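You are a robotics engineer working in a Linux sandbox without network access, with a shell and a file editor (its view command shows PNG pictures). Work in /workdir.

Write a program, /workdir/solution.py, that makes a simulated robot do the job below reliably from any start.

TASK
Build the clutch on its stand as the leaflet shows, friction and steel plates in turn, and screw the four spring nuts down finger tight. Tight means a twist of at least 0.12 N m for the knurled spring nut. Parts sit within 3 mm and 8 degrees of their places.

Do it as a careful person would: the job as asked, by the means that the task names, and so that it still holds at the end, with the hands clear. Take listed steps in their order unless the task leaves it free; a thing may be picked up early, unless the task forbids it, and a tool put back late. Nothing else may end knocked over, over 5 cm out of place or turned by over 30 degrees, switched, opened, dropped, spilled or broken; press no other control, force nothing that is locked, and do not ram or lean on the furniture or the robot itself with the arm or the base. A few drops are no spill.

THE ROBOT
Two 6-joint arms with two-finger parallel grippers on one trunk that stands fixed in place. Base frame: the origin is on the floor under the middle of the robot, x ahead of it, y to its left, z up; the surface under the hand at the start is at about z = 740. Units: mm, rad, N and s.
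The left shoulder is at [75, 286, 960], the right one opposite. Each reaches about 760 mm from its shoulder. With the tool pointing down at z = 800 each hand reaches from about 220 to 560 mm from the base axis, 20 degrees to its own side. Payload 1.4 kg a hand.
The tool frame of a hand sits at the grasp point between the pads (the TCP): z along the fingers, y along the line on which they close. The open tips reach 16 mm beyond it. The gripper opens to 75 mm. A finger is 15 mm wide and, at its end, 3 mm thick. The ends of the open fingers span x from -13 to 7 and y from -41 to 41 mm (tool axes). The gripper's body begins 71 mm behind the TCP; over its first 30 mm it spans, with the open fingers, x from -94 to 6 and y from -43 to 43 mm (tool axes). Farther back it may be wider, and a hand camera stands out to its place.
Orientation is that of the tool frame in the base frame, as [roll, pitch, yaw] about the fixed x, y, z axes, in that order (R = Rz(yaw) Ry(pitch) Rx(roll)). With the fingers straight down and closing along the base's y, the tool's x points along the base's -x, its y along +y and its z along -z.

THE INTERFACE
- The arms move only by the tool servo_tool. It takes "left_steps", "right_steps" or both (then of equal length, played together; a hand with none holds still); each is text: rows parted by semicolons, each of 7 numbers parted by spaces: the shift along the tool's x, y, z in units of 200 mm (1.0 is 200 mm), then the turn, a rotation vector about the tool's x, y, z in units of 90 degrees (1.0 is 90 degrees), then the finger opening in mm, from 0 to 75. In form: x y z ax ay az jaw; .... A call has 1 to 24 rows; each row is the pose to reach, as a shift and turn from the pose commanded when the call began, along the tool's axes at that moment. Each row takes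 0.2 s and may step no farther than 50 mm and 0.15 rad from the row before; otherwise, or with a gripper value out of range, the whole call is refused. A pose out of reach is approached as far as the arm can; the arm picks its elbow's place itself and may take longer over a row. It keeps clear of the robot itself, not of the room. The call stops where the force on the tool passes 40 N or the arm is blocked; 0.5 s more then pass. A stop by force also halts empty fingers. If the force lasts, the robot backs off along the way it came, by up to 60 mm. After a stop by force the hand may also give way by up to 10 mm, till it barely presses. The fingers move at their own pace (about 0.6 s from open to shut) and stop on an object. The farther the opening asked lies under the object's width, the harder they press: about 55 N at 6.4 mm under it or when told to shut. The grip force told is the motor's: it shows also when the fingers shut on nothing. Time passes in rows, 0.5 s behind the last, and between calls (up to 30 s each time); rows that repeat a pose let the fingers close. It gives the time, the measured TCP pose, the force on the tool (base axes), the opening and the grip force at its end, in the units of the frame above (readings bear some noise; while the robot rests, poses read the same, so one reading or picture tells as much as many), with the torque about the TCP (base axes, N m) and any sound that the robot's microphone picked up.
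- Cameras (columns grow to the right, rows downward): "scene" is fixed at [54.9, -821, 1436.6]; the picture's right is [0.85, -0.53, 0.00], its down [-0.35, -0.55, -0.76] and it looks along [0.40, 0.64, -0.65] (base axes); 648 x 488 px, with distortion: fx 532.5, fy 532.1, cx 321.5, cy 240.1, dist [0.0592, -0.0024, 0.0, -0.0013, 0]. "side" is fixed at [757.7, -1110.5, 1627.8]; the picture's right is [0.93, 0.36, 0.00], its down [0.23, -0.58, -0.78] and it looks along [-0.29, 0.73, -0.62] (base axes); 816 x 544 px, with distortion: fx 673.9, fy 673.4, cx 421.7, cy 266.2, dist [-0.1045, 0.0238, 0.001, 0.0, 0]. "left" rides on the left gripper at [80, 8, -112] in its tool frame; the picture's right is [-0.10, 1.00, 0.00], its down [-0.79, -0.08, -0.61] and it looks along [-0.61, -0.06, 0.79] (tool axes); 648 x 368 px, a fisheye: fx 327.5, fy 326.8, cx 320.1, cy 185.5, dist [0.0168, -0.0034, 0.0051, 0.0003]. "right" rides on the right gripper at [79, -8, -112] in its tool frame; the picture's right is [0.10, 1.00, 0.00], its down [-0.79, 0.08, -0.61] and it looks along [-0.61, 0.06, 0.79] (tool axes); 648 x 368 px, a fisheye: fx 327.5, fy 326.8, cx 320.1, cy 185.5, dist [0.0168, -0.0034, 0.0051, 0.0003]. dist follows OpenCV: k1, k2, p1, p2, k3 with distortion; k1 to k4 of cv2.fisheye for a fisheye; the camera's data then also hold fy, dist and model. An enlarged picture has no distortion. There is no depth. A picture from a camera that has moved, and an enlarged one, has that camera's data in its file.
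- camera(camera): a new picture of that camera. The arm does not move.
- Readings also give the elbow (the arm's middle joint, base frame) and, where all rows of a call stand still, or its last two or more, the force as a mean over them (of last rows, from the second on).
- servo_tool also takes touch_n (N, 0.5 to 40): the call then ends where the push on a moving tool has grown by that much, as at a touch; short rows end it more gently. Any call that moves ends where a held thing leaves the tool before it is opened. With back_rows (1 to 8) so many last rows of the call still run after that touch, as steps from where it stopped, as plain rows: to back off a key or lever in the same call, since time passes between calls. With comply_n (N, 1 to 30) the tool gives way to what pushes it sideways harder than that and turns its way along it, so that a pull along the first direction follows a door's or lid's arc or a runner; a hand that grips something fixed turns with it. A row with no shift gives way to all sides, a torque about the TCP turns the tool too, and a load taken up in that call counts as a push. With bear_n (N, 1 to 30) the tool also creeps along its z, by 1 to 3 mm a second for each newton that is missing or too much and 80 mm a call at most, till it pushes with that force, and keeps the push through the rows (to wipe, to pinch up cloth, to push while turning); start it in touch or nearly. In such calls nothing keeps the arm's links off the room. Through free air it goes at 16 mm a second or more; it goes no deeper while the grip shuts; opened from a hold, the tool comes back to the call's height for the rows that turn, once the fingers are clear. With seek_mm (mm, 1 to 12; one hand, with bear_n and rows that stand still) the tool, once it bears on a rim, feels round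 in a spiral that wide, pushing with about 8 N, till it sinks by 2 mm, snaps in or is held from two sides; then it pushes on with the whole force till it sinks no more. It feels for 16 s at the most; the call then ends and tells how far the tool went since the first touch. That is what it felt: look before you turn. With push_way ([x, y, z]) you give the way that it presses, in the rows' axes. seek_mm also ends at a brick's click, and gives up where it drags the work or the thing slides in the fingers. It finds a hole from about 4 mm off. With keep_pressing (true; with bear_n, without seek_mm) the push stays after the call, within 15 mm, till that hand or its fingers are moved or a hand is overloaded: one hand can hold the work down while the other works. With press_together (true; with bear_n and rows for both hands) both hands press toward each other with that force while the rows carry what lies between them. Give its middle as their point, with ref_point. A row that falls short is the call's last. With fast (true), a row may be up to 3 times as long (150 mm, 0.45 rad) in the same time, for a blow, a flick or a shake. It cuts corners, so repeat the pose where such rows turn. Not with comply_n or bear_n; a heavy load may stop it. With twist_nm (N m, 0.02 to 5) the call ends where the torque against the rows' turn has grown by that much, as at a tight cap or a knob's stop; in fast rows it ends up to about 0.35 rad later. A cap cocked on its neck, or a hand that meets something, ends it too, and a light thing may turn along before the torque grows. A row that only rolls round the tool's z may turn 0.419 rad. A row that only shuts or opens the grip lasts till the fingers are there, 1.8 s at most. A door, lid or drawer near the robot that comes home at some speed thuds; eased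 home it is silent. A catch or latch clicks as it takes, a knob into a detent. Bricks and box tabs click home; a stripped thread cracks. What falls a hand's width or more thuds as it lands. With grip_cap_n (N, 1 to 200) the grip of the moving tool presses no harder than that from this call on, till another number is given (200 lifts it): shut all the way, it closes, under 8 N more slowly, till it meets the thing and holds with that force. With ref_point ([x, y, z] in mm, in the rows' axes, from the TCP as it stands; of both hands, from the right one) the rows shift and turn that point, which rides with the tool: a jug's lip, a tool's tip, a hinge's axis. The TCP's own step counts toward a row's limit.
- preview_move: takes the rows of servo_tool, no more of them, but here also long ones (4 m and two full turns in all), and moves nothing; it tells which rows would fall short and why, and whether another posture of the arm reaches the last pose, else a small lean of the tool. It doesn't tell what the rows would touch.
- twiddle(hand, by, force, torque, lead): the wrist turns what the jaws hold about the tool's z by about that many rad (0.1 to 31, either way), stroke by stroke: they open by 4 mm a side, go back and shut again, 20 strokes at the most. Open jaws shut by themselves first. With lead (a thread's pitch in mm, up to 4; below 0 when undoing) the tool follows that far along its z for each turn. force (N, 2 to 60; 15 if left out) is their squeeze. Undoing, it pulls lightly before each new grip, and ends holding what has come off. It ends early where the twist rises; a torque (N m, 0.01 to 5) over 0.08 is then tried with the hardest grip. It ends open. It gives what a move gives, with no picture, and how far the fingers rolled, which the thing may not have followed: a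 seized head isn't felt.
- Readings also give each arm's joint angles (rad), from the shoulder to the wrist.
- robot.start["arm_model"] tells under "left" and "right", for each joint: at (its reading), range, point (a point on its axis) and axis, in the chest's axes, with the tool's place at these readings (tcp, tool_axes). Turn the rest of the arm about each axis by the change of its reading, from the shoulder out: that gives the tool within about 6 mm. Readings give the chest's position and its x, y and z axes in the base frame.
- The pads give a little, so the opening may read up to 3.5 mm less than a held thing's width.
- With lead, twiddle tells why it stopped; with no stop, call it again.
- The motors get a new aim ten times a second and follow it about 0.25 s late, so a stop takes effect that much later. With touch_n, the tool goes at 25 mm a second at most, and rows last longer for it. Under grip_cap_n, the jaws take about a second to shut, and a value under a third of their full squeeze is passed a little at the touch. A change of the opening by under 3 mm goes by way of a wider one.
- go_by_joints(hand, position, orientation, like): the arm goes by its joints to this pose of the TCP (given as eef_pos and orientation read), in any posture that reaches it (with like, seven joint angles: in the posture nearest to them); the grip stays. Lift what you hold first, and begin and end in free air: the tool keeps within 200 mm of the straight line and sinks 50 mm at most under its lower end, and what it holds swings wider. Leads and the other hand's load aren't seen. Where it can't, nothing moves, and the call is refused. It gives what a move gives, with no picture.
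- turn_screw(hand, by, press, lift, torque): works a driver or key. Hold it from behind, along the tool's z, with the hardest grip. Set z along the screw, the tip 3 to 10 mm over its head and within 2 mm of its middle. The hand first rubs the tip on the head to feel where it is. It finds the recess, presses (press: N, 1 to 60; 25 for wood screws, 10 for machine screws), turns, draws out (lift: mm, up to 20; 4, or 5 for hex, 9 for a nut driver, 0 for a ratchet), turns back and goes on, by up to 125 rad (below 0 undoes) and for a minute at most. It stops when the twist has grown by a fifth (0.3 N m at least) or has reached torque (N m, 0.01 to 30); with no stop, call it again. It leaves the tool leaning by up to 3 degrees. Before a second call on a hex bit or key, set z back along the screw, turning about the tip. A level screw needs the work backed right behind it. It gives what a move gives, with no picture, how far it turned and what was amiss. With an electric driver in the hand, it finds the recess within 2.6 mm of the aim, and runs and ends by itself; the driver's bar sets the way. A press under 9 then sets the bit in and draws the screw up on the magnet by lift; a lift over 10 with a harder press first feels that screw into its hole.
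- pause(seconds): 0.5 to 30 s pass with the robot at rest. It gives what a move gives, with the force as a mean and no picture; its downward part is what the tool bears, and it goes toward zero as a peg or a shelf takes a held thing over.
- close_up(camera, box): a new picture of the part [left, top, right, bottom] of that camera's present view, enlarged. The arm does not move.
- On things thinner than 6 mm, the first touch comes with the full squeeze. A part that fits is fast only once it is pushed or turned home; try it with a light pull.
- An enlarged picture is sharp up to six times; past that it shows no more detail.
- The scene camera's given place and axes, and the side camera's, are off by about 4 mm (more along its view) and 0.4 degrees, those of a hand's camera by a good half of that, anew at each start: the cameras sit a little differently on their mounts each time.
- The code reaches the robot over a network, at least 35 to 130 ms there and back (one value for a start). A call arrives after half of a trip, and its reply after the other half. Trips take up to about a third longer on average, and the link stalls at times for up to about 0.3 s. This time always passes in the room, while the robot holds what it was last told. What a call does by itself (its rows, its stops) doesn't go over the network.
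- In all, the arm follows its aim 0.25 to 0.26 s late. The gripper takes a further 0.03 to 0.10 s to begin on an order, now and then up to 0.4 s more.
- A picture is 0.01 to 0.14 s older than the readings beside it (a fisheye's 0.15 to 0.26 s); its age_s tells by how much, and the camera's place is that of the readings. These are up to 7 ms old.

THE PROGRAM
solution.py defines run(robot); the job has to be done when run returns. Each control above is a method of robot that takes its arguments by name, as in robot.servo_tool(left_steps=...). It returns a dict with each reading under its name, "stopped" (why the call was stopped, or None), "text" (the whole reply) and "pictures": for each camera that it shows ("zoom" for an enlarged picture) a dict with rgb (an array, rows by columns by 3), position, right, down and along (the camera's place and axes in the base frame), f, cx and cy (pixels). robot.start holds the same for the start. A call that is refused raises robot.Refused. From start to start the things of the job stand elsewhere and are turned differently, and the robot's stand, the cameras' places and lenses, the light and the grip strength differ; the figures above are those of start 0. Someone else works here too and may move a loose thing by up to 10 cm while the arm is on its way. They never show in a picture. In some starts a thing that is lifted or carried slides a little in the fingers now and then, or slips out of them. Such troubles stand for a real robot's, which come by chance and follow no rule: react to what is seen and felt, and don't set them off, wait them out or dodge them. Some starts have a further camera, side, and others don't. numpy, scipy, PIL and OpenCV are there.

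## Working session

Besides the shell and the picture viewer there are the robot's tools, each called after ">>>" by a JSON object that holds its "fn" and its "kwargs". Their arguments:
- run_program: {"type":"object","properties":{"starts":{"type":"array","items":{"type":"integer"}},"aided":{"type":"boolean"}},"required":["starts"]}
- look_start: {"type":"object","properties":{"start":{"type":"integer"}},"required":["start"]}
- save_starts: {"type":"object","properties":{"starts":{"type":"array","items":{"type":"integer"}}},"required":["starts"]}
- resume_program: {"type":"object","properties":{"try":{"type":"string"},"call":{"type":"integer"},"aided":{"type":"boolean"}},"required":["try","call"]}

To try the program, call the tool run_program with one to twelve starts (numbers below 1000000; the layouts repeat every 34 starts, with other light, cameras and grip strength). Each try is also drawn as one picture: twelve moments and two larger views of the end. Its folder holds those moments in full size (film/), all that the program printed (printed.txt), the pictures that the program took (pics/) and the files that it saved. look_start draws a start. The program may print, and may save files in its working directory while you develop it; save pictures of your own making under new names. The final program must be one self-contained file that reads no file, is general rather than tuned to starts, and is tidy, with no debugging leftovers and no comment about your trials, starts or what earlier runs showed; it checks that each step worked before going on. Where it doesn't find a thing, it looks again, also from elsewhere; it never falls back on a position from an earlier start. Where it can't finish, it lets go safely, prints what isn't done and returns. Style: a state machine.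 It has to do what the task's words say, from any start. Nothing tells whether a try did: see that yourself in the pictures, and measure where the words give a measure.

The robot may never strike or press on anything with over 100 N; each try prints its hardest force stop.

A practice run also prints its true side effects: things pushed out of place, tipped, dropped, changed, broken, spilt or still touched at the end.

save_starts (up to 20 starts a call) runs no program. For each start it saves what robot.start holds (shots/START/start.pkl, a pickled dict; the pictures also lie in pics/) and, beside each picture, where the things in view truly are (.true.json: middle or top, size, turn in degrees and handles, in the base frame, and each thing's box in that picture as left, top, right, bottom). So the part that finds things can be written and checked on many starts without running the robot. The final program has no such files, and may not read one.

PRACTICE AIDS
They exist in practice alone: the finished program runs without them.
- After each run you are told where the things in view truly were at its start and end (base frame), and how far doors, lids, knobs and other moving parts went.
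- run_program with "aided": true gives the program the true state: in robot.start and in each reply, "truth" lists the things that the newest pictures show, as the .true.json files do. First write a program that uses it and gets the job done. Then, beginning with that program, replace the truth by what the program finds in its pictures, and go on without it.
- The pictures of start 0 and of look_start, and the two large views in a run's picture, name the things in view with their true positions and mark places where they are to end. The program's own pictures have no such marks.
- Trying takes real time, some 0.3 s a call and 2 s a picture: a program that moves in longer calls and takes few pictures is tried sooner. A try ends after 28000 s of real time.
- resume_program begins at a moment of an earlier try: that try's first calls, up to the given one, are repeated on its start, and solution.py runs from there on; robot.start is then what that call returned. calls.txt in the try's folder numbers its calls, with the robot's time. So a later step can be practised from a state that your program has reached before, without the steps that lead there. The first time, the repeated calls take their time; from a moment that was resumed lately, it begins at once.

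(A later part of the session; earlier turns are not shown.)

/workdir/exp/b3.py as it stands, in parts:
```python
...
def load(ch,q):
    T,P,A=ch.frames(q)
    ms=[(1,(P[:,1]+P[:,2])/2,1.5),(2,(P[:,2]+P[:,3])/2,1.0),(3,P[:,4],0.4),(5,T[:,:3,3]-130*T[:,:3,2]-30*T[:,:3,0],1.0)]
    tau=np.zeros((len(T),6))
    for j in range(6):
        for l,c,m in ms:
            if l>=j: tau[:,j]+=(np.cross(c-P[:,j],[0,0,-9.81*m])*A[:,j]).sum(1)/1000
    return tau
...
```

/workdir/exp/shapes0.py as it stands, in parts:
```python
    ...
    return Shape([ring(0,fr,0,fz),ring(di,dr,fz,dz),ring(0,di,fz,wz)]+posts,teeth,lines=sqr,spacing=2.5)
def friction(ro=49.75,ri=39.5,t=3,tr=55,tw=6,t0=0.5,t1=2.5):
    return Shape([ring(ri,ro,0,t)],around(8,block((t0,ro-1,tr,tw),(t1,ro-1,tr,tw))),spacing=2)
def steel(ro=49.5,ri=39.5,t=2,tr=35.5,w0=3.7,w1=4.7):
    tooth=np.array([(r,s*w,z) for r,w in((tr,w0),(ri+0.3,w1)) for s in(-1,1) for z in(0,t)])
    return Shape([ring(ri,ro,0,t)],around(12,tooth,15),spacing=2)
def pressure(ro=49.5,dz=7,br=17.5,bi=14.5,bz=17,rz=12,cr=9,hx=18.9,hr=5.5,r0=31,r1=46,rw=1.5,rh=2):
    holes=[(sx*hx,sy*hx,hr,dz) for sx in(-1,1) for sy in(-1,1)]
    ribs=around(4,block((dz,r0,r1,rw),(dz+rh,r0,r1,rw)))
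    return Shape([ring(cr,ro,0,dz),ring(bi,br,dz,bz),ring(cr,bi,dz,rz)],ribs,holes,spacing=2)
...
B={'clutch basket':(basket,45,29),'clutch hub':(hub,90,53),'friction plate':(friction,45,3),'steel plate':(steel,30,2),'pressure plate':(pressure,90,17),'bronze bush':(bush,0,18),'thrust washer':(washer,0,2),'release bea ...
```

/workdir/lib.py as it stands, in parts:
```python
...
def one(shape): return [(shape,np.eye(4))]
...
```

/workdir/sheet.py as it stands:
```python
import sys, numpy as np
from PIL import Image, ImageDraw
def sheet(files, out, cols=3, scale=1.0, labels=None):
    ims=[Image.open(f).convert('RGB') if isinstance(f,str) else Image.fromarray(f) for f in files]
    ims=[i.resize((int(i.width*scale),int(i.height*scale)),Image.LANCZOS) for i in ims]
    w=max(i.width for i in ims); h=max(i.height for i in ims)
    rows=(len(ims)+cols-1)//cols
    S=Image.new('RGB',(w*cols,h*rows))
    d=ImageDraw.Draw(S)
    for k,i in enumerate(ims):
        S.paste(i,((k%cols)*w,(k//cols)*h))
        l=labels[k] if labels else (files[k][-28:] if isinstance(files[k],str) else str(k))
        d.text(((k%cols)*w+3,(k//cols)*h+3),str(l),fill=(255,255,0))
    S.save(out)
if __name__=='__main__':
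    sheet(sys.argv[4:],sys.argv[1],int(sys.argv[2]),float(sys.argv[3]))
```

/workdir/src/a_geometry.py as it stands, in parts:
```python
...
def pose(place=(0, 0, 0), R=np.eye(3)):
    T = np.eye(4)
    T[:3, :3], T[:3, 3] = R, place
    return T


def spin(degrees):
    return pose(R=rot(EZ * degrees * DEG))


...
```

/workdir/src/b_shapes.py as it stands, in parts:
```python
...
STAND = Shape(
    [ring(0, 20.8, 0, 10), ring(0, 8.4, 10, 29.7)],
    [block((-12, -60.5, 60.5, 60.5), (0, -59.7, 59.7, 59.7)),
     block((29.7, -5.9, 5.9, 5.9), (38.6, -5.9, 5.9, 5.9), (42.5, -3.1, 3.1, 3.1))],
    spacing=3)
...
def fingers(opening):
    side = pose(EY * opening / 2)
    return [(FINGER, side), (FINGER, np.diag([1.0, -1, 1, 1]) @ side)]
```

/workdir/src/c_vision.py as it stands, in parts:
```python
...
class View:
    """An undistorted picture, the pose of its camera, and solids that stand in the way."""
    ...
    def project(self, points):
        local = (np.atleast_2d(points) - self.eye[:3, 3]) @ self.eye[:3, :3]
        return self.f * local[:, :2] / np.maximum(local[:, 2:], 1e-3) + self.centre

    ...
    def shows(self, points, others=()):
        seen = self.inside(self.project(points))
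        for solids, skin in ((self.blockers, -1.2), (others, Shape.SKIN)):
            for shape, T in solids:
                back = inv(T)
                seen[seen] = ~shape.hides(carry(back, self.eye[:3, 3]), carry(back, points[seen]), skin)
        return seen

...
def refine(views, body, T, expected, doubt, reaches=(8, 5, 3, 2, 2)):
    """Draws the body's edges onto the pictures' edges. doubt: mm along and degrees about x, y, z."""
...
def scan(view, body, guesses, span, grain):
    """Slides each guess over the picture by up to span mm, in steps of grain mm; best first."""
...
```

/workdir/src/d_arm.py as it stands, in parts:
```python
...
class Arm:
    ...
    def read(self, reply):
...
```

View /workdir/v/b.png

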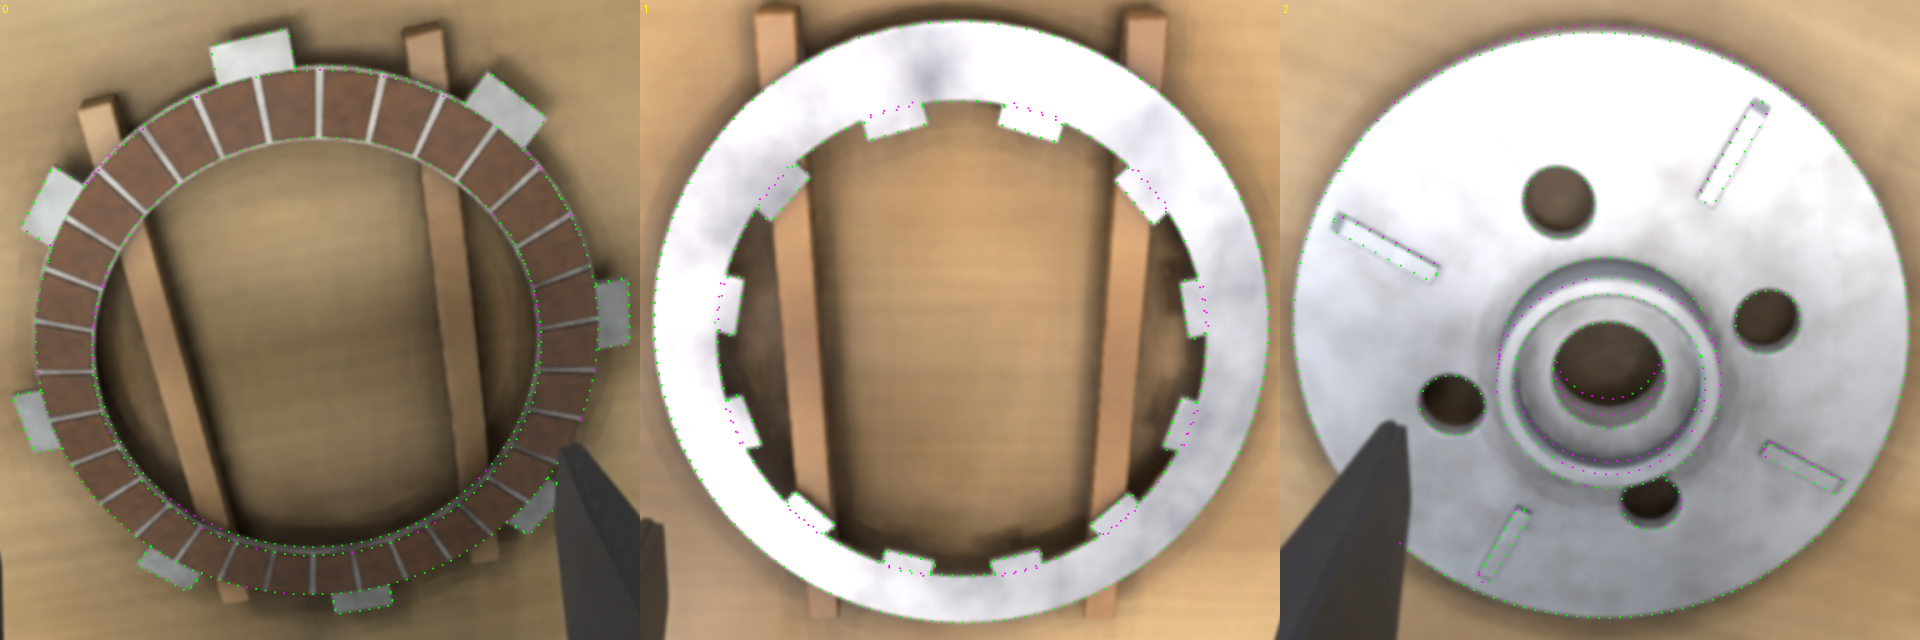

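View /workdir/v/a.png

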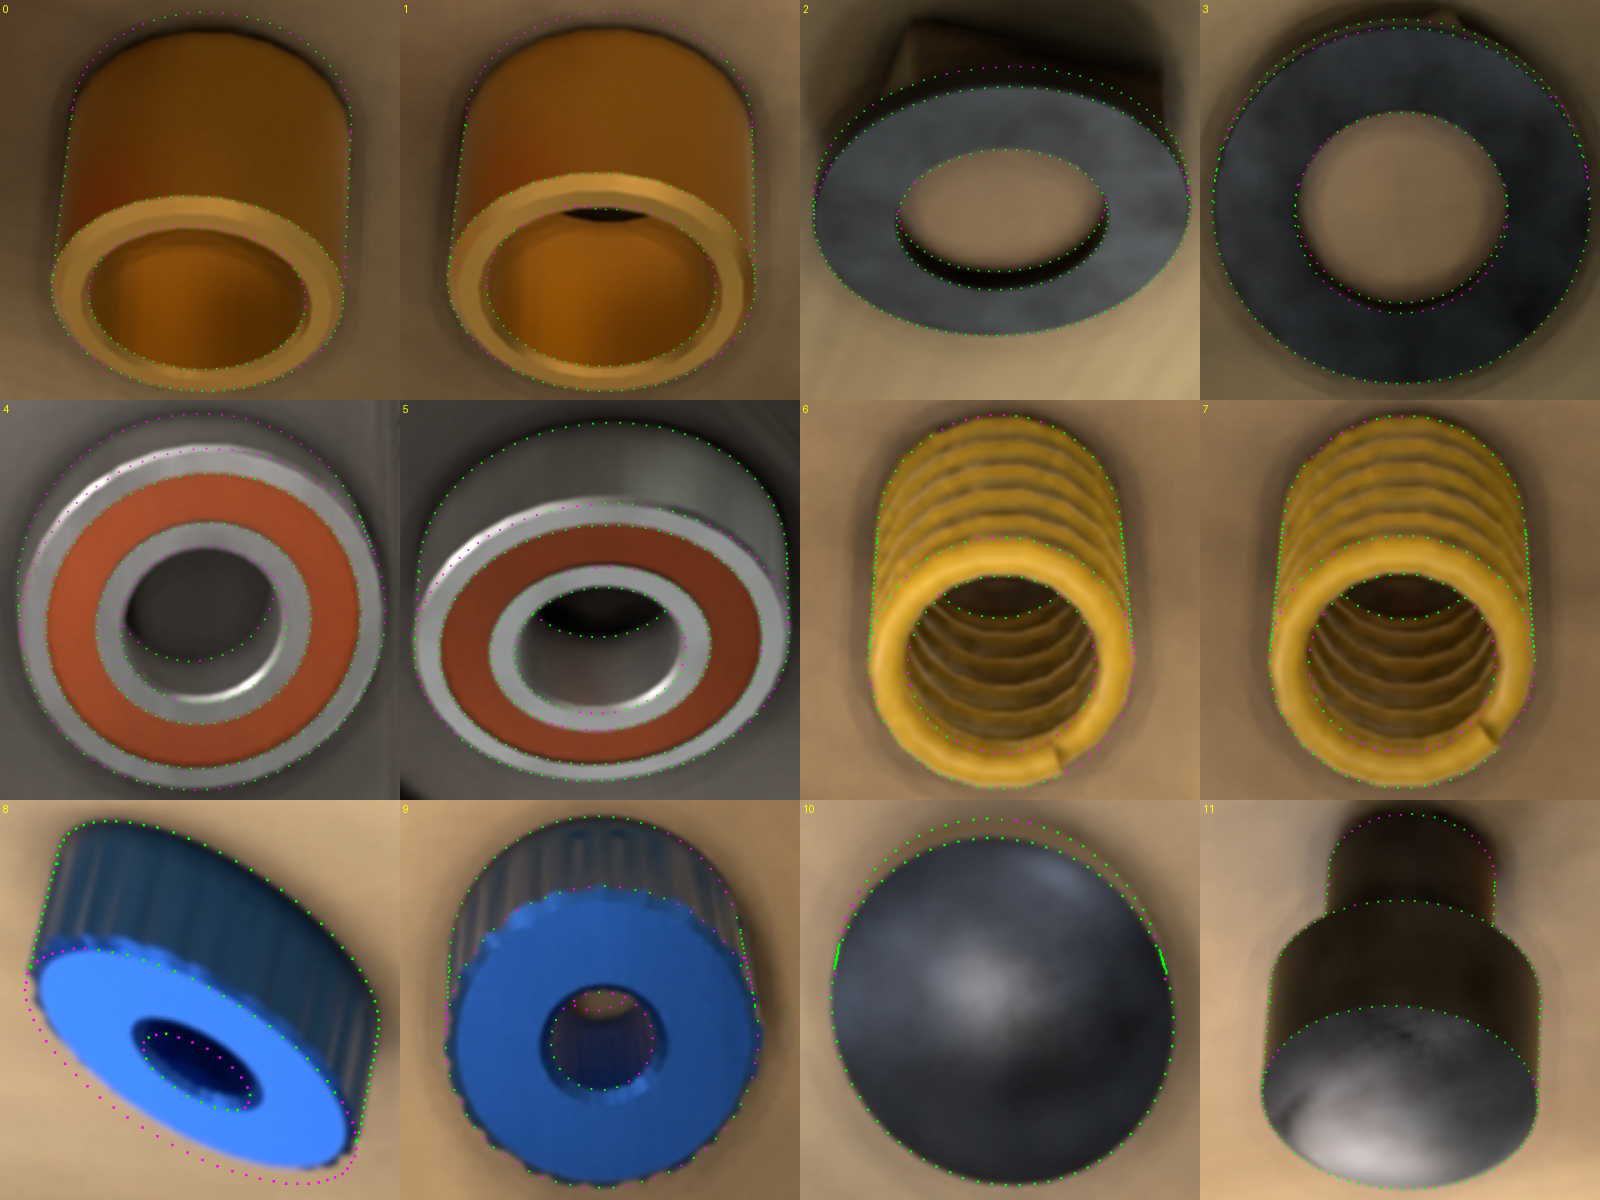

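```bash
cd /workdir && sed -i "s/def friction(ro=49.75,ri=39.5,t=3,tr=55,tw=6,t0=0.5,t1=2.5)/def friction(ro=49.75,ri=40,t=3,tr=55.2,tw=6,t0=0.7,t1=2.5)/; s/def steel(ro=49.5,ri=39.5,t=2,tr=35.5,w0=3.7,w1=4.7)/def steel(ro=49.5,ri=39.5,t=1.6,tr=36.3,w0=4.8,w1=4.5)/; s/bi=14.5,bz=17,rz=12,cr=9,hx=18.9,hr=5.5,r0=31,r1=46,rw=1.5,rh=2/bi=15,bz=17,rz=12.2,cr=9,hx=18.9,hr=5.3,r0=30.3,r1=46.7,rw=1.25,rh=1.2/" exp/shapes0.py && cat > exp/b8.py <<'EOF'
import sys; sys.path.insert(0,'/workdir')
from lib import *
exec(open('exp/shapes0.py').read())
SH={k:B[k][0]() for k in B}
for run in ('009_start0','009_start5'):
    d=pickle.load(open(f'runs/{run}/g1.pkl','rb'))
    w=[t for t in d['truth'] if t['name']=='thrust washer'][0]['centre']
    things=[(t['name'],SH[t['name']],pose(np.array(t['centre'][:2]+[t['foot_top_z'][0]]))@spin(t['yaw'])) for t in d['truth'] if B[t['name']][1]]+[('stand',STAND,pose([w[0]+187,w[1]-112,762]))]
    for k,x in enumerate([x for x in d['D'] if x['tag']=='survey']):
        v=View(x['pic'],x['eye'],[(s,x['tool']@T) for s,T in fingers(x['opening'])]); out=[]
        for name,sh,T in things:
            c=T[:3,3]+np.array([[55,0,0],[-55,0,0],[0,55,0],[0,-55,0]])
            if v.shows(c).sum()<4 or v.project(c)[:,1].max()>420: continue
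            s=scan(v,one(sh),[T@spin(y) for y in(-2,0,2)],20,1)[0]; f=refine([v],one(sh),s.T,s.T,[20,20,20,3,3,3],(6,4,3,2,2))
            if f.match>0.3: out.append((name,sh,T,f))
        if len(out)>=3:
            body=[(sh,T) for _,sh,T,_ in out]; A=np.array([T[:3,3] for _,_,T,_ in out]); Bp=np.array([f.T[:3,3] for *_,f in out])
            R=Rotation.align_vectors(Bp-Bp.mean(0),A-A.mean(0))[0].as_matrix() if 0 else np.eye(3)
            c=A.mean(0); body=[(sh,pose(-c)@T) for sh,T in body]; T0=pose(Bp.mean(0)); res=[]
            f0=v.f
            for sc in (0.96,0.98,0.99,1,1.01,1.02,1.04):
                v.f=f0*sc; f=refine([v],body,T0,T0,[30,30,30,5,5,5],(12,8,6,4,3,2,2)); res.append(f.match)
                if sc==1: F=f
            v.f=f0
            print(run[-2:],k,x['side'],np.array(res),[(n[:9],(inv(F.T)@f.T@inv(T0l))[:3,3].round(1).tolist()) for (n,_,_,f),(_,T0l) in zip(out,body)])
EOF
python3 exp/b8.py | cut -c1-300
```

```text
t0 4 left [0.4  0.41 0.41 0.41 0.41 0.41 0.38] [('friction ', [1.1, 0.3, -2.1]), ('friction ', [2.0, 0.8, -3.2]), ('stand', [-0.2, 0.1, 1.8])]
t0 5 left [0.38 0.39 0.39 0.39 0.38 0.38 0.38] [('clutch ba', [-1.2, 0.0, 3.4]), ('friction ', [3.3, 0.1, -4.2]), ('friction ', [2.8, 1.3, -4.5])]
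t0 7 right [0.35 0.42 0.42 0.42 0.43 0.43 0.43] [('friction ', [0.5, 0.7, -1.5]), ('pressure ', [-2.0, -2.1, -4.1]), ('stand', [-1.2, -0.2, 4.4])]
t5 5 left [0.43 0.43 0.43 0.43 0.42 0.42 0.41] [('clutch ba', [-1.2, 0.6, 3.4]), ('friction ', [2.7, -0.2, -4.1]), ('friction ', [1.8, 0.3, -3.1])]
t5 10 right [0.45 0.46 0.46 0.47 0.47 0.47 0.46] [('steel pla', [1.2, -0.5, -1.8]), ('pressure ', [1.1, -0.4, -3.5]), ('stand', [-0.1, -0.6, 3.1])]
t5 11 right [0.46 0.47 0.47 0.47 0.47 0.47 0.46] [('clutch hu', [-0.4, -0.0, 0.7]), ('steel pla', [0.4, -0.3, -0.0]), ('pressure ', [2.3, -0.4, -4.0])]
t5 12 right [0.42 0.43 0.44 0.44 0.43 0.43 0.42] [('clutch hu', [-0.5, -0.3, -0.0]), ('steel pla', [0.5, -0.4, 0.1]), ('steel pla', [0.0, 0.2, 0.1])]
```

```bash
cd /workdir && ls && wc -l src/*.py && cat src/a_geometry.py src/b_shapes.py
```

```text
base.py
build.py
exp
lib.py
mock.py
pics
runs
sheet.py
shots
solution.py
src
start0
tr.py
v
  129 src/a_geometry.py
  109 src/b_shapes.py
  148 src/c_vision.py
  139 src/d_arm.py
  525 total
import cv2
import numpy as np
from numpy.linalg import inv, norm
from scipy.optimize import least_squares
from scipy.spatial import ConvexHull
from scipy.spatial.transform import Rotation

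# ---------------------------------------------------------------------------
# Geometry. Lengths are in mm; poses are 4 x 4 matrices in the base frame.
# ---------------------------------------------------------------------------

DEG = np.pi / 180
EX, EY, EZ = np.eye(3)


def unit(v):
    return v / np.maximum(norm(v, axis=-1, keepdims=True), 1e-12)


def rot(vector):
    return Rotation.from_rotvec(np.array(vector, float)).as_matrix()


def rotvec(R):
    return Rotation.from_matrix(np.array(R)).as_rotvec()


def pose(place=(0, 0, 0), R=np.eye(3)):
    T = np.eye(4)
    T[:3, :3], T[:3, 3] = R, place
    return T


def spin(degrees):
    return pose(R=rot(EZ * degrees * DEG))


def raised(T, height):
    return pose(EZ * height) @ T


def carry(T, points):
    return np.asarray(points, float) @ T[:3, :3].T + T[:3, 3]


def nudged(T, step):
    """T shifted by step[:3] and turned about its own origin by step[3:]."""
    return pose(T[:3, 3] + step[:3], rot(step[3:]) @ T[:3, :3])


def step_to(A, B):
    """The step that nudges A into B."""
    return np.r_[B[:3, 3] - A[:3, 3], rotvec(B[:3, :3] @ A[:3, :3].T)]


def yaw_of(T):
    return np.arctan2(T[1, 0] - T[0, 1], T[0, 0] + T[1, 1]) / DEG


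def tilt_of(T):
    return np.arccos(np.clip(T[2, 2], -1, 1)) / DEG


def wrap(angle, period=360):
    return (angle + period / 2) % period - period / 2


def hand_pose(place, yaw=0, tilt=0, lean=0):
    """Fingers down; tilt swings the tips away from the camera, about the closing line."""
    R = rot(EZ * yaw * DEG) @ rot(-EY * tilt * DEG) @ rot(EX * lean * DEG)
    return pose(place, R @ np.diag([-1.0, 1, -1]))


class Chain:
    """Kinematics of one arm, for many joint vectors at once."""

    JOINTS = [0, 1, 3, 4, 5, 6]

    def __init__(self, model, chest):
        self.zero = np.array(model["at"])[self.JOINTS]
        self.low, self.high = np.array(model["range"])[self.JOINTS].T
        self.points = np.array(model["point"])[self.JOINTS] + chest
        self.axes = unit(np.array(model["axis"])[self.JOINTS])
        self.home = pose(np.array(model["tcp"]) + chest, rot(rotvec(np.array(model["tool_axes"]).T)))
        self.twists = np.zeros((6, 4, 4))
        for twist, axis, point in zip(self.twists, self.axes, self.points):
            twist[:3, :3] = np.cross(np.eye(3), axis)
            twist[:3, 3] = np.cross(point, axis)

    def frames(self, q):
        """Tool poses, and a point and the direction of each joint's axis."""
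        turn = (np.atleast_2d(q) - self.zero)[..., None, None]
        links = np.eye(4) + np.sin(turn) * self.twists + (1 - np.cos(turn)) * (self.twists @ self.twists)
        for j in range(1, 6):
            links[:, j] = links[:, j - 1] @ links[:, j]
        points = np.einsum("njab,jb->nja", links[..., :3, :3], self.points) + links[..., :3, 3]
        axes = np.einsum("njab,jb->nja", links[..., :3, :3], self.axes)
        return links[:, 5] @ self.home, points, axes

    def tool(self, q):
        T = self.frames(q)[0]
        return T if np.ndim(q) > 1 else T[0]

    def guess(self, targets):
        wrist = targets[:, :3, 3] - 190 * targets[:, :3, 2] - self.points[0]
        q = np.tile([0, 0.6, 1.2, 1.3, np.pi / 2, 0], (len(targets), 1))
        q[:, 0] = np.arctan2(wrist[:, 1], wrist[:, 0])
        heading = np.arctan2(-targets[:, 0, 1], targets[:, 1, 1])
        q[:, 5] = np.clip(wrap(q[:, 0] - heading, 2 * np.pi), self.low[5], self.high[5])
        return q

    def solve(self, targets, seed=None):
        """Joint vectors for the tool poses, and which of them reach their pose."""
        q = self.guess(targets) if seed is None else np.array(np.broadcast_to(seed, (len(targets), 6)))
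        todo = np.arange(len(q))
        for _ in range(40):
            T, points, axes = self.frames(q[todo])
            turn = rotvec(targets[todo, :3, :3] @ T[:, :3, :3].transpose(0, 2, 1))
            error = np.c_[targets[todo, :3, 3] - T[:, :3, 3], 200 * turn]
            J = np.concatenate([np.cross(axes, T[:, None, :3, 3] - points), 200 * axes], 2)
            step = np.linalg.solve(J @ J.transpose(0, 2, 1) + 9 * np.eye(6), J @ error[..., None])[..., 0]
            step /= np.maximum(1, np.abs(step).max(1, keepdims=True) / 0.35)
            q[todo] = np.clip(q[todo] + step, self.low, self.high)
            todo = todo[np.abs(error).max(1) > 0.02]
            if not len(todo):
                break
        reached = np.ones(len(q), bool)
        reached[todo] = False
        return q, reached


# ---------------------------------------------------------------------------
# Shapes: what each thing looks like, as rings and convex blocks about its z.
# ---------------------------------------------------------------------------

def ring(inner, outer, bottom, top, x=0, y=0):
    return x, y, inner, outer, bottom, top


def block(*layers):
    """Corners of a convex block from its rectangles (z, x from, x to, half width in y)."""
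    return np.array([(x, y, z) for z, x0, x1, w in layers for x in (x0, x1) for y in (-w, w)], float)


def around(count, corners, first=0):
    return [carry(spin(first + 360 * k / count), corners) for k in range(count)]


class Shape:
    """Gives the edges that an eye sees of a solid, and tells what the solid hides."""

    SKIN = 0.15

    def __init__(self, rings=(), blocks=(), circles=(), lines=(), spacing=2.0):
        self.rings, self.spacing = np.array(rings, float).reshape(-1, 6), spacing
        circles, lines, faces = list(circles), list(lines), []
        for x, y, inner, outer, bottom, top in self.rings:
            circles += [(x, y, r, z) for r in (inner, outer) if r for z in (bottom, top)]
        for corners in blocks:
            hull = ConvexHull(corners)
            faces.append(np.unique(hull.equations.round(5), axis=0))
            for i, j in np.ndindex(hull.neighbors.shape):
                k = hull.neighbors[i, j]
                if k > i and hull.equations[i, :3] @ hull.equations[k, :3] < 0.97:
                    lines.append(corners[np.delete(hull.simplices[i], j)])
        most = max(map(len, faces), default=1)
        self.faces = np.array([np.resize(f, (most, 4)) for f in faces]).reshape(-1, most, 4)
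        pieces = [self.circle(*c) for c in circles] + [self.line(*ends) for ends in lines]
        self.creases = np.vstack(pieces)

    def circle(self, x, y, radius, z):
        a = np.linspace(0, 2 * np.pi, int(2 * np.pi * radius / self.spacing) + 4, endpoint=False)
        c, s, o = np.cos(a), np.sin(a), 0 * a
        return np.c_[x + radius * c, y + radius * s, z + o, -s, c, o]

    def line(self, a, b):
        a, b = np.array(a, float), np.array(b, float)
        count = int(round(norm(b - a) / self.spacing))
        along = (np.arange(count)[:, None] + 0.5) / max(count, 1)
        return np.c_[a + along * (b - a), np.tile(unit(b - a), (count, 1))]

    def edges(self, eye):
        """Points and tangents of the edges in view of the eye, in the shape's frame."""
        pieces = [self.creases]
        for x, y, _, radius, bottom, top in self.rings:
            dx, dy = eye[:2] - (x, y)
            if np.hypot(dx, dy) > 1.05 * radius:
                for side in (-1, 1):
                    a = np.arctan2(dy, dx) + side * np.arccos(radius / np.hypot(dx, dy))
                    foot = x + radius * np.cos(a), y + radius * np.sin(a)
                    pieces.append(self.line((*foot, bottom), (*foot, top)))
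        edges = np.vstack(pieces)
        edges = edges[~self.hides(eye, edges[:, :3])]
        return edges[:, :3], edges[:, 3:]

    def hides(self, eye, points, skin=SKIN):
        """Which points the solid, shrunk by skin, hides from the eye."""
        way = eye - points + 1e-7
        x, y, inner, outer, bottom, top = self.rings.T[..., None]
        px, py, flat = points[:, 0] - x, points[:, 1] - y, (way[:, :2] ** 2).sum(1)
        nearest = -(px * way[:, 0] + py * way[:, 1]) / flat
        miss = px ** 2 + py ** 2 - nearest ** 2 * flat
        wall = np.sqrt(np.maximum((outer - skin) ** 2 - miss, 0) / flat)
        bore = np.sqrt(np.maximum((inner > 0) * (inner + skin) ** 2 - miss, 0) / flat)
        a, b = (bottom + skin - points[:, 2]) / way[:, 2], (top - skin - points[:, 2]) / way[:, 2]
        enter = np.maximum(np.maximum(np.minimum(a, b), nearest - wall), 0)
        leave = np.minimum(np.minimum(np.maximum(a, b), nearest + wall), 1)
        hidden = ((leave > enter) & ((enter < nearest - bore) | (leave > nearest + bore))).any(0)
        if len(self.faces):
            rate = self.faces[..., :3] @ way.T
            cross = -(self.faces[..., :3] @ points.T + self.faces[..., 3:] + skin) / rate
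            enter = np.where(rate < 0, cross, 0).max(1)
            hidden |= (np.where(rate > 0, cross, 1).min(1) > np.maximum(enter, 0)).any(0)
        return hidden


def finger_shape():
    """The finger on the tool's +y side, its pad at y = 0."""
    layers = [(15.0, -5, 6, 3), (0, -21, 6.5, 5), (-15, -37, 6.5, 8), (-35, -60, 7, 14), (-60, -94, 7, 22)]
    corners = [np.array([(x, y, z) for x in (x0, x1) for y in (0, t)], float) for z, x0, x1, t in layers]
    return Shape(blocks=[np.vstack(pair) for pair in zip(corners, corners[1:])])


FINGER = finger_shape()
STAND = Shape(
    [ring(0, 20.8, 0, 10), ring(0, 8.4, 10, 29.7)],
    [block((-12, -60.5, 60.5, 60.5), (0, -59.7, 59.7, 59.7)),
     block((29.7, -5.9, 5.9, 5.9), (38.6, -5.9, 5.9, 5.9), (42.5, -3.1, 3.1, 3.1))],
    spacing=3)


def alone(shape):
    return [(shape, np.eye(4))]


def fingers(opening):
    side = pose(EY * opening / 2)
    return [(FINGER, side), (FINGER, np.diag([1.0, -1, 1, 1]) @ side)]
```

```bash
cd /workdir && cat src/c_vision.py src/d_arm.py
```

```text
# ---------------------------------------------------------------------------
# Vision: fitting shapes to the edges in a picture.
# ---------------------------------------------------------------------------

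def eye_of(picture):
    axes = np.array([picture["right"], picture["down"], picture["along"]], float).T
    return pose(picture["position"], rot(rotvec(axes)))


class View:
    """An undistorted picture, the pose of its camera, and solids that stand in the way."""

    def __init__(self, picture, eye, blockers=()):
        self.eye, self.blockers = eye, list(blockers)
        self.f, self.centre = picture["f"], np.array([picture["cx"], picture["cy"]])
        self.rgb = cv2.GaussianBlur(picture["rgb"].astype(np.float32), (0, 0), 0.8)
        self.tone = 8 * np.sqrt(self.rgb + 6)
        self.size = np.array(self.rgb.shape[1::-1])

    def project(self, points):
        local = (np.atleast_2d(points) - self.eye[:3, 3]) @ self.eye[:3, :3]
        return self.f * local[:, :2] / np.maximum(local[:, 2:], 1e-3) + self.centre

    def rays(self, pixels):
        flat = (np.atleast_2d(pixels) - self.centre) / self.f
        return np.c_[flat, np.ones(len(flat))] @ self.eye[:3, :3].T

    def at_height(self, pixels, z):
        rays = self.rays(pixels)
        return self.eye[:3, 3] + rays * (z - self.eye[2, 3]) / np.minimum(rays[:, 2:], -1e-3)

    def scale(self, point):
        """Pixels to the mm at a point."""
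        return self.f / max((point - self.eye[:3, 3]) @ self.eye[:3, 2], 1)

    def inside(self, pixels, margin=4):
        return ((pixels > margin) & (pixels < self.size - 1 - margin)).all(1)

    def shows(self, points, others=()):
        seen = self.inside(self.project(points))
        for solids, skin in ((self.blockers, -1.2), (others, Shape.SKIN)):
            for shape, T in solids:
                back = inv(T)
                seen[seen] = ~shape.hides(carry(back, self.eye[:3, 3]), carry(back, points[seen]), skin)
        return seen

    def sample(self, image, pixels):
        pixels = pixels.astype(np.float32)
        return cv2.remap(image, pixels[..., 0], pixels[..., 1], cv2.INTER_LINEAR, borderMode=cv2.BORDER_REPLICATE)

    def outline(self, body, T):
        """Edges in view of a body (shapes with their poses in its frame) at T: points, pixels, normals."""
        solids = [(shape, T @ local) for shape, local in body]
        points, ahead = [], []
        for k, (shape, place) in enumerate(solids):
            edge, tangent = shape.edges(carry(inv(place), self.eye[:3, 3]))
            seen = self.shows(carry(place, edge), solids[:k] + solids[k + 1:])
            points.append(carry(place, edge[seen]))
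            ahead.append(carry(place, edge[seen] + 0.01 * tangent[seen]))
        points, ahead = np.vstack(points), np.vstack(ahead)
        pixels = self.project(points)
        along = unit(self.project(ahead) - pixels)
        return points, pixels, np.c_[along[:, 1], -along[:, 0]]

    def nearest_edges(self, pixels, normals, reach):
        """Along each normal: the offset of the likeliest edge, and its strength."""
        span = int(np.ceil(reach)) + 2
        steps = np.arange(-span, span + 1)
        line = pixels[:, None] + steps[:, None] * normals[:, None]
        aside = 1.5 * normals[:, None, ::-1] * (1, -1)
        profile = sum(self.sample(self.tone, line + k * aside) for k in (-1, 0, 1)) / 3
        slope = norm(profile[:, 2:] - profile[:, :-2], axis=2)
        a, b, c = slope[:, :-2], slope[:, 1:-1], slope[:, 2:]
        strength = b / (b + 12) * ((b >= a) & (b >= c) & (b > 2.5))
        best = (strength * np.exp(-1.5 * (steps[2:-2] / reach) ** 2)).argmax(1)
        a, b, c, strength = (m[np.arange(len(best)), best] for m in (a, b, c, strength))
        return steps[2:-2][best] + 0.5 * (a - c) / np.minimum(a - 2 * b + c, -1e-6) * (strength > 0), strength

    def edge_maps(self, shrink):
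        """For eight directions, how strong an edge runs near each pixel of the shrunken picture."""
        small = cv2.resize(self.tone, None, fx=1 / shrink, fy=1 / shrink, interpolation=cv2.INTER_AREA)
        gx, gy = cv2.Sobel(small, -1, 1, 0) / 4, cv2.Sobel(small, -1, 0, 1) / 4
        maps = np.array([norm(np.cos(a) * gx + np.sin(a) * gy, axis=2) for a in np.arange(8) * np.pi / 8])
        maps = np.maximum(maps - 0.7 * np.roll(maps, 4, 0) - 1, 0)
        return np.array([cv2.GaussianBlur(m / (m + 12), (0, 0), 0.9) for m in maps], np.float32)


class Fit:
    """A pose found in a picture; match tells how well the shape's edges are borne out."""

    def __init__(self, T, match=0.0, count=0, information=None):
        self.T, self.match, self.count, self.information = T, match, count, information


def refine(views, body, T, expected, doubt, reaches=(8, 5, 3, 2, 2)):
    """Draws the body's edges onto the pictures' edges. doubt: mm along and degrees about x, y, z."""
    prior = np.diag(1 / (np.array(doubt, float) * [1, 1, 1, DEG, DEG, DEG]) ** 2)
    for reach in reaches:
        found = []
        for view in views:
            points, pixels, normals = view.outline(body, T)
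            if len(points):
                offset, strength = view.nearest_edges(pixels, normals, reach)
                found.append((view, carry(inv(T), points), pixels + offset[:, None] * normals, normals, strength))
        strength = np.concatenate([f[4] for f in found] + [[]])
        if len(strength) < 12:
            return Fit(T)
        for width in np.maximum(0.7, reach * np.array([0.7, 0.5, 0.4, 0.3])):
            errors, rows = [], []
            for view, local, goal, normals, _ in found:
                points = carry(T, local)
                pixels = view.project(points)
                depth = (points - view.eye[:3, 3]) @ view.eye[:3, 2]
                pull = np.c_[view.f * normals, -(normals * (pixels - view.centre)).sum(1)] @ view.eye[:3, :3].T
                pull /= depth[:, None]
                errors.append(((pixels - goal) * normals).sum(1))
                rows.append(np.c_[pull, np.cross(points - T[:3, 3], pull)])
            error, J = np.concatenate(errors), np.vstack(rows)
            weight = strength / (1 + (error / width) ** 2) ** 2 * min(1, 150 / len(error)) / width ** 2
            information = J.T @ (J * weight[:, None])
            pull = J.T @ (weight * error) + prior @ step_to(expected, T)
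            T = nudged(T, -np.linalg.solve(information + prior, pull))
    return Fit(T, float(np.mean(strength * np.exp(-0.5 * error ** 2))), len(error), information)


def scan(view, body, guesses, span, grain):
    """Slides each guess over the picture by up to span mm, in steps of grain mm; best first."""
    scale = view.scale(guesses[0][:3, 3])
    shrink = max(1.0, grain * scale)
    reach = int(np.ceil(span * scale / shrink))
    maps = np.pad(view.edge_maps(shrink), ((0, 0), (reach + 1,) * 2, (reach + 1,) * 2))
    windows = np.lib.stride_tricks.sliding_window_view(maps, (2 * reach + 1,) * 2, (1, 2))
    results = []
    for T in guesses:
        _, pixels, normals = view.outline(body, T)
        if len(pixels) < 12:
            continue
        some = slice(None, None, len(pixels) // 400 + 1)
        u, v = np.round((pixels[some] + 0.5) / shrink + 0.5).astype(int).T
        direction = np.round(np.arctan2(normals[some, 1], normals[some, 0]) * 8 / np.pi).astype(int) % 8
        score = windows[direction, v, u].mean(0)
        row, column = np.unravel_index(score.argmax(), score.shape)
        middle = view.project(T[:3, 3]) + shrink * np.array([column - reach, row - reach])
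        place = view.eye[:3, 3] + view.rays(middle)[0] * view.f / view.scale(T[:3, 3])
        results.append(Fit(pose(place, T[:3, :3]), score.max(), len(pixels)))
    return sorted(results, key=lambda fit: -fit.match)


# ---------------------------------------------------------------------------
# One arm: soft joints with friction, read at the motors, and a camera on the hand.
# ---------------------------------------------------------------------------

class Trouble(Exception):
    """A step did not work out."""


class Arm:
    FRICTION = np.array([0.3, 0.95, 0.6, 0.3, 0.3, 0.3]) * DEG  # how far each joint trails its aim
    BACKLASH = np.array([0.14, 0, 0, 0, 0, 0.08]) * DEG         # how far each link trails its motor
    CLOSE_ENOUGH = np.array([0.04, 0.04, 0.05, 0.08, 0.08, 0.15]) * DEG

    def __init__(self, robot, side):
        start = robot.start
        self.robot, self.side = robot, side
        self.chain = Chain(start["arm_model"][side], np.array(start["chest position"]))
        self.q = self.chain.zero
        self.play = np.zeros(6)
        self.read(start)
        self.aim, self.way = self.q.copy(), np.zeros(6)
        self.jaw = float(np.clip(self.opening, 0, 75))
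        self.offsets, self.shift = np.zeros(6), np.zeros(3)
        picture = start["pictures"].get(side) or robot.camera(camera=side)["pictures"][side]
        self.mount = inv(self.chain.tool(self.q)) @ eye_of(picture)
        self.lens = picture["f"], np.array([picture["cx"], picture["cy"]]), np.array(picture["rgb"].shape[1::-1])

    def read(self, reply):
        R = Rotation.from_euler("xyz", reply[self.side + "_orientation"]).as_matrix()
        rough = np.array(reply[self.side + "_joint angles"])[Chain.JOINTS]
        q, reached = self.chain.solve(pose(reply[self.side + "_eef_pos"], R)[None], rough)
        q = q[0] if reached[0] and np.abs(q[0] - rough).max() < DEG else rough
        self.play = np.clip(self.play - (q - self.q), -self.BACKLASH, self.BACKLASH)
        self.q = q
        self.opening = reply[self.side + "_opening"]
        self.force = np.array(reply[self.side + "_ft_force"])
        self.torque = np.array(reply[self.side + "_ft_torque"])

    @property
    def links(self):
        return self.q + self.play

    @property
    def tool(self):
        return pose(self.shift) @ self.chain.tool(self.links + self.offsets)

    def solve(self, targets, seed=None):
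        """Link angles that bring the true tool to the targets."""
        targets = pose(-self.shift) @ np.array(targets).reshape(-1, 4, 4)
        q, reached = self.chain.solve(targets, None if seed is None else seed + self.offsets)
        q -= self.offsets
        margin = np.minimum(q - self.chain.low, self.chain.high - q).min(1)
        elbow = self.chain.frames(q)[1][:, 1:4]
        bend = (unit(elbow[:, 1] - elbow[:, 0]) * unit(elbow[:, 2] - elbow[:, 1])).sum(1)
        return q, reached & (margin > 2 * DEG) & (bend < np.cos(22 * DEG))

    def angles_for(self, targets):
        q, reached = self.solve(targets, self.links)
        if not reached.all():
            q, reached = self.solve(targets)
        if not reached.all():
            raise Trouble("a pose is out of reach")
        return q

    def send(self, aims, jaws=None, **options):
        """Plays joint aims as rows, splitting steps that are too long. Tells why it stopped, if it did."""
        jaws = np.broadcast_to(self.jaw if jaws is None else jaws, len(aims))
        limit = np.array([47, 0.14]) * (3 if options.get("fast") else 1)
        rows, last = [], self.aim
        for aim, jaw in zip(aims, jaws):
            count = 1
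            while True:
                piece = np.linspace(last, aim, count + 1)
                T = self.chain.tool(piece)
                step = inv(T[:-1]) @ T[1:]
                length = max(norm(step[:, :3, 3], axis=1).max() / limit[0],
                             norm(rotvec(step[:, :3, :3]), axis=1).max() / limit[1])
                if length <= 1:
                    break
                count = max(count + 1, int(count * length))
            rows += [(q, jaw) for q in piece[1:]]
            last = aim
        for first in range(0, len(rows), 24):
            batch = rows[first:first + 24]
            steps = inv(self.chain.tool(self.aim)) @ self.chain.tool(np.array([q for q, _ in batch]))
            numbers = np.c_[steps[:, :3, 3] / 200, rotvec(steps[:, :3, :3]) / (np.pi / 2), [j for _, j in batch]]
            text = "; ".join(" ".join("%.6f" % x for x in row) for row in numbers)
            reply = self.robot.servo_tool(**{self.side + "_steps": text}, **options)
            self.read(reply)
            self.aim, self.jaw = batch[-1]
            stopped = reply["stopped"] or ("out of reach" in reply["text"] and "out of reach")
            if stopped:
                self.aim, self.way = self.q.copy(), np.zeros(6)
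                return stopped
        return None

    def travel(self, q, jaw=None):
        """Goes through free air to the link angles q."""
        way = np.where(np.abs(q - self.links) > 0.3 * DEG, np.sign(q - self.links), self.way)
        aim = q + way * (self.FRICTION + self.BACKLASH)
        stopped = self.send([aim, aim], jaw)
        if stopped:
            raise Trouble(stopped)
        self.way = way

    def settle(self, target, onward, rounds=3):
        """Comes exactly to target, each joint from the side that leads on toward the pose onward."""
        goal, beyond = self.angles_for([target, onward])
        way = np.where((np.abs(beyond - goal) > 0.1 * DEG) | (self.way == 0), np.sign(beyond - goal + 1e-9), self.way)
        for _ in range(rounds):
            short = (goal - self.links) * way
            back = (way != self.way) | (short < -self.CLOSE_ENOUGH)
            if not back.any() and (short < self.CLOSE_ENOUGH).all():
                break
            lag = self.aim - self.q + (way - self.way) * self.FRICTION
            aim = goal + way * self.BACKLASH + lag
            swing = way * back * (2.2 * self.FRICTION + 2 * self.BACKLASH + 0.3 * DEG)
            rows = [aim - swing] * 2 + [aim - 0.2 * swing] if back.any() else []
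            stopped = self.send(rows + [aim, aim])
            if stopped:
                raise Trouble(stopped)
            self.way = way
            self.play = np.where(back, -way * self.BACKLASH, self.play)

    def look(self, point=None, radius=None, box=None):
        """An enlarged picture of the ball about point, or of a box of the camera's view."""
        tool = self.tool
        eye = tool @ self.mount
        if box is None:
            f, centre, size = self.lens
            local = carry(inv(eye), point)
            middle = centre + f * np.arctan2(norm(local[:2]), local[2]) * unit(local[:2])
            half = np.clip(f * np.arctan(radius / norm(local)), 54, size[1] / 2 - 1)
            middle = np.clip(middle, half, size - 1 - half)
            box = np.r_[middle - half, middle + half]
        picture = self.robot.close_up(camera=self.side, box=[int(x) for x in box])["pictures"]["zoom"]
        return View(picture, eye, [(shape, tool @ T) for shape, T in fingers(self.opening)])
```

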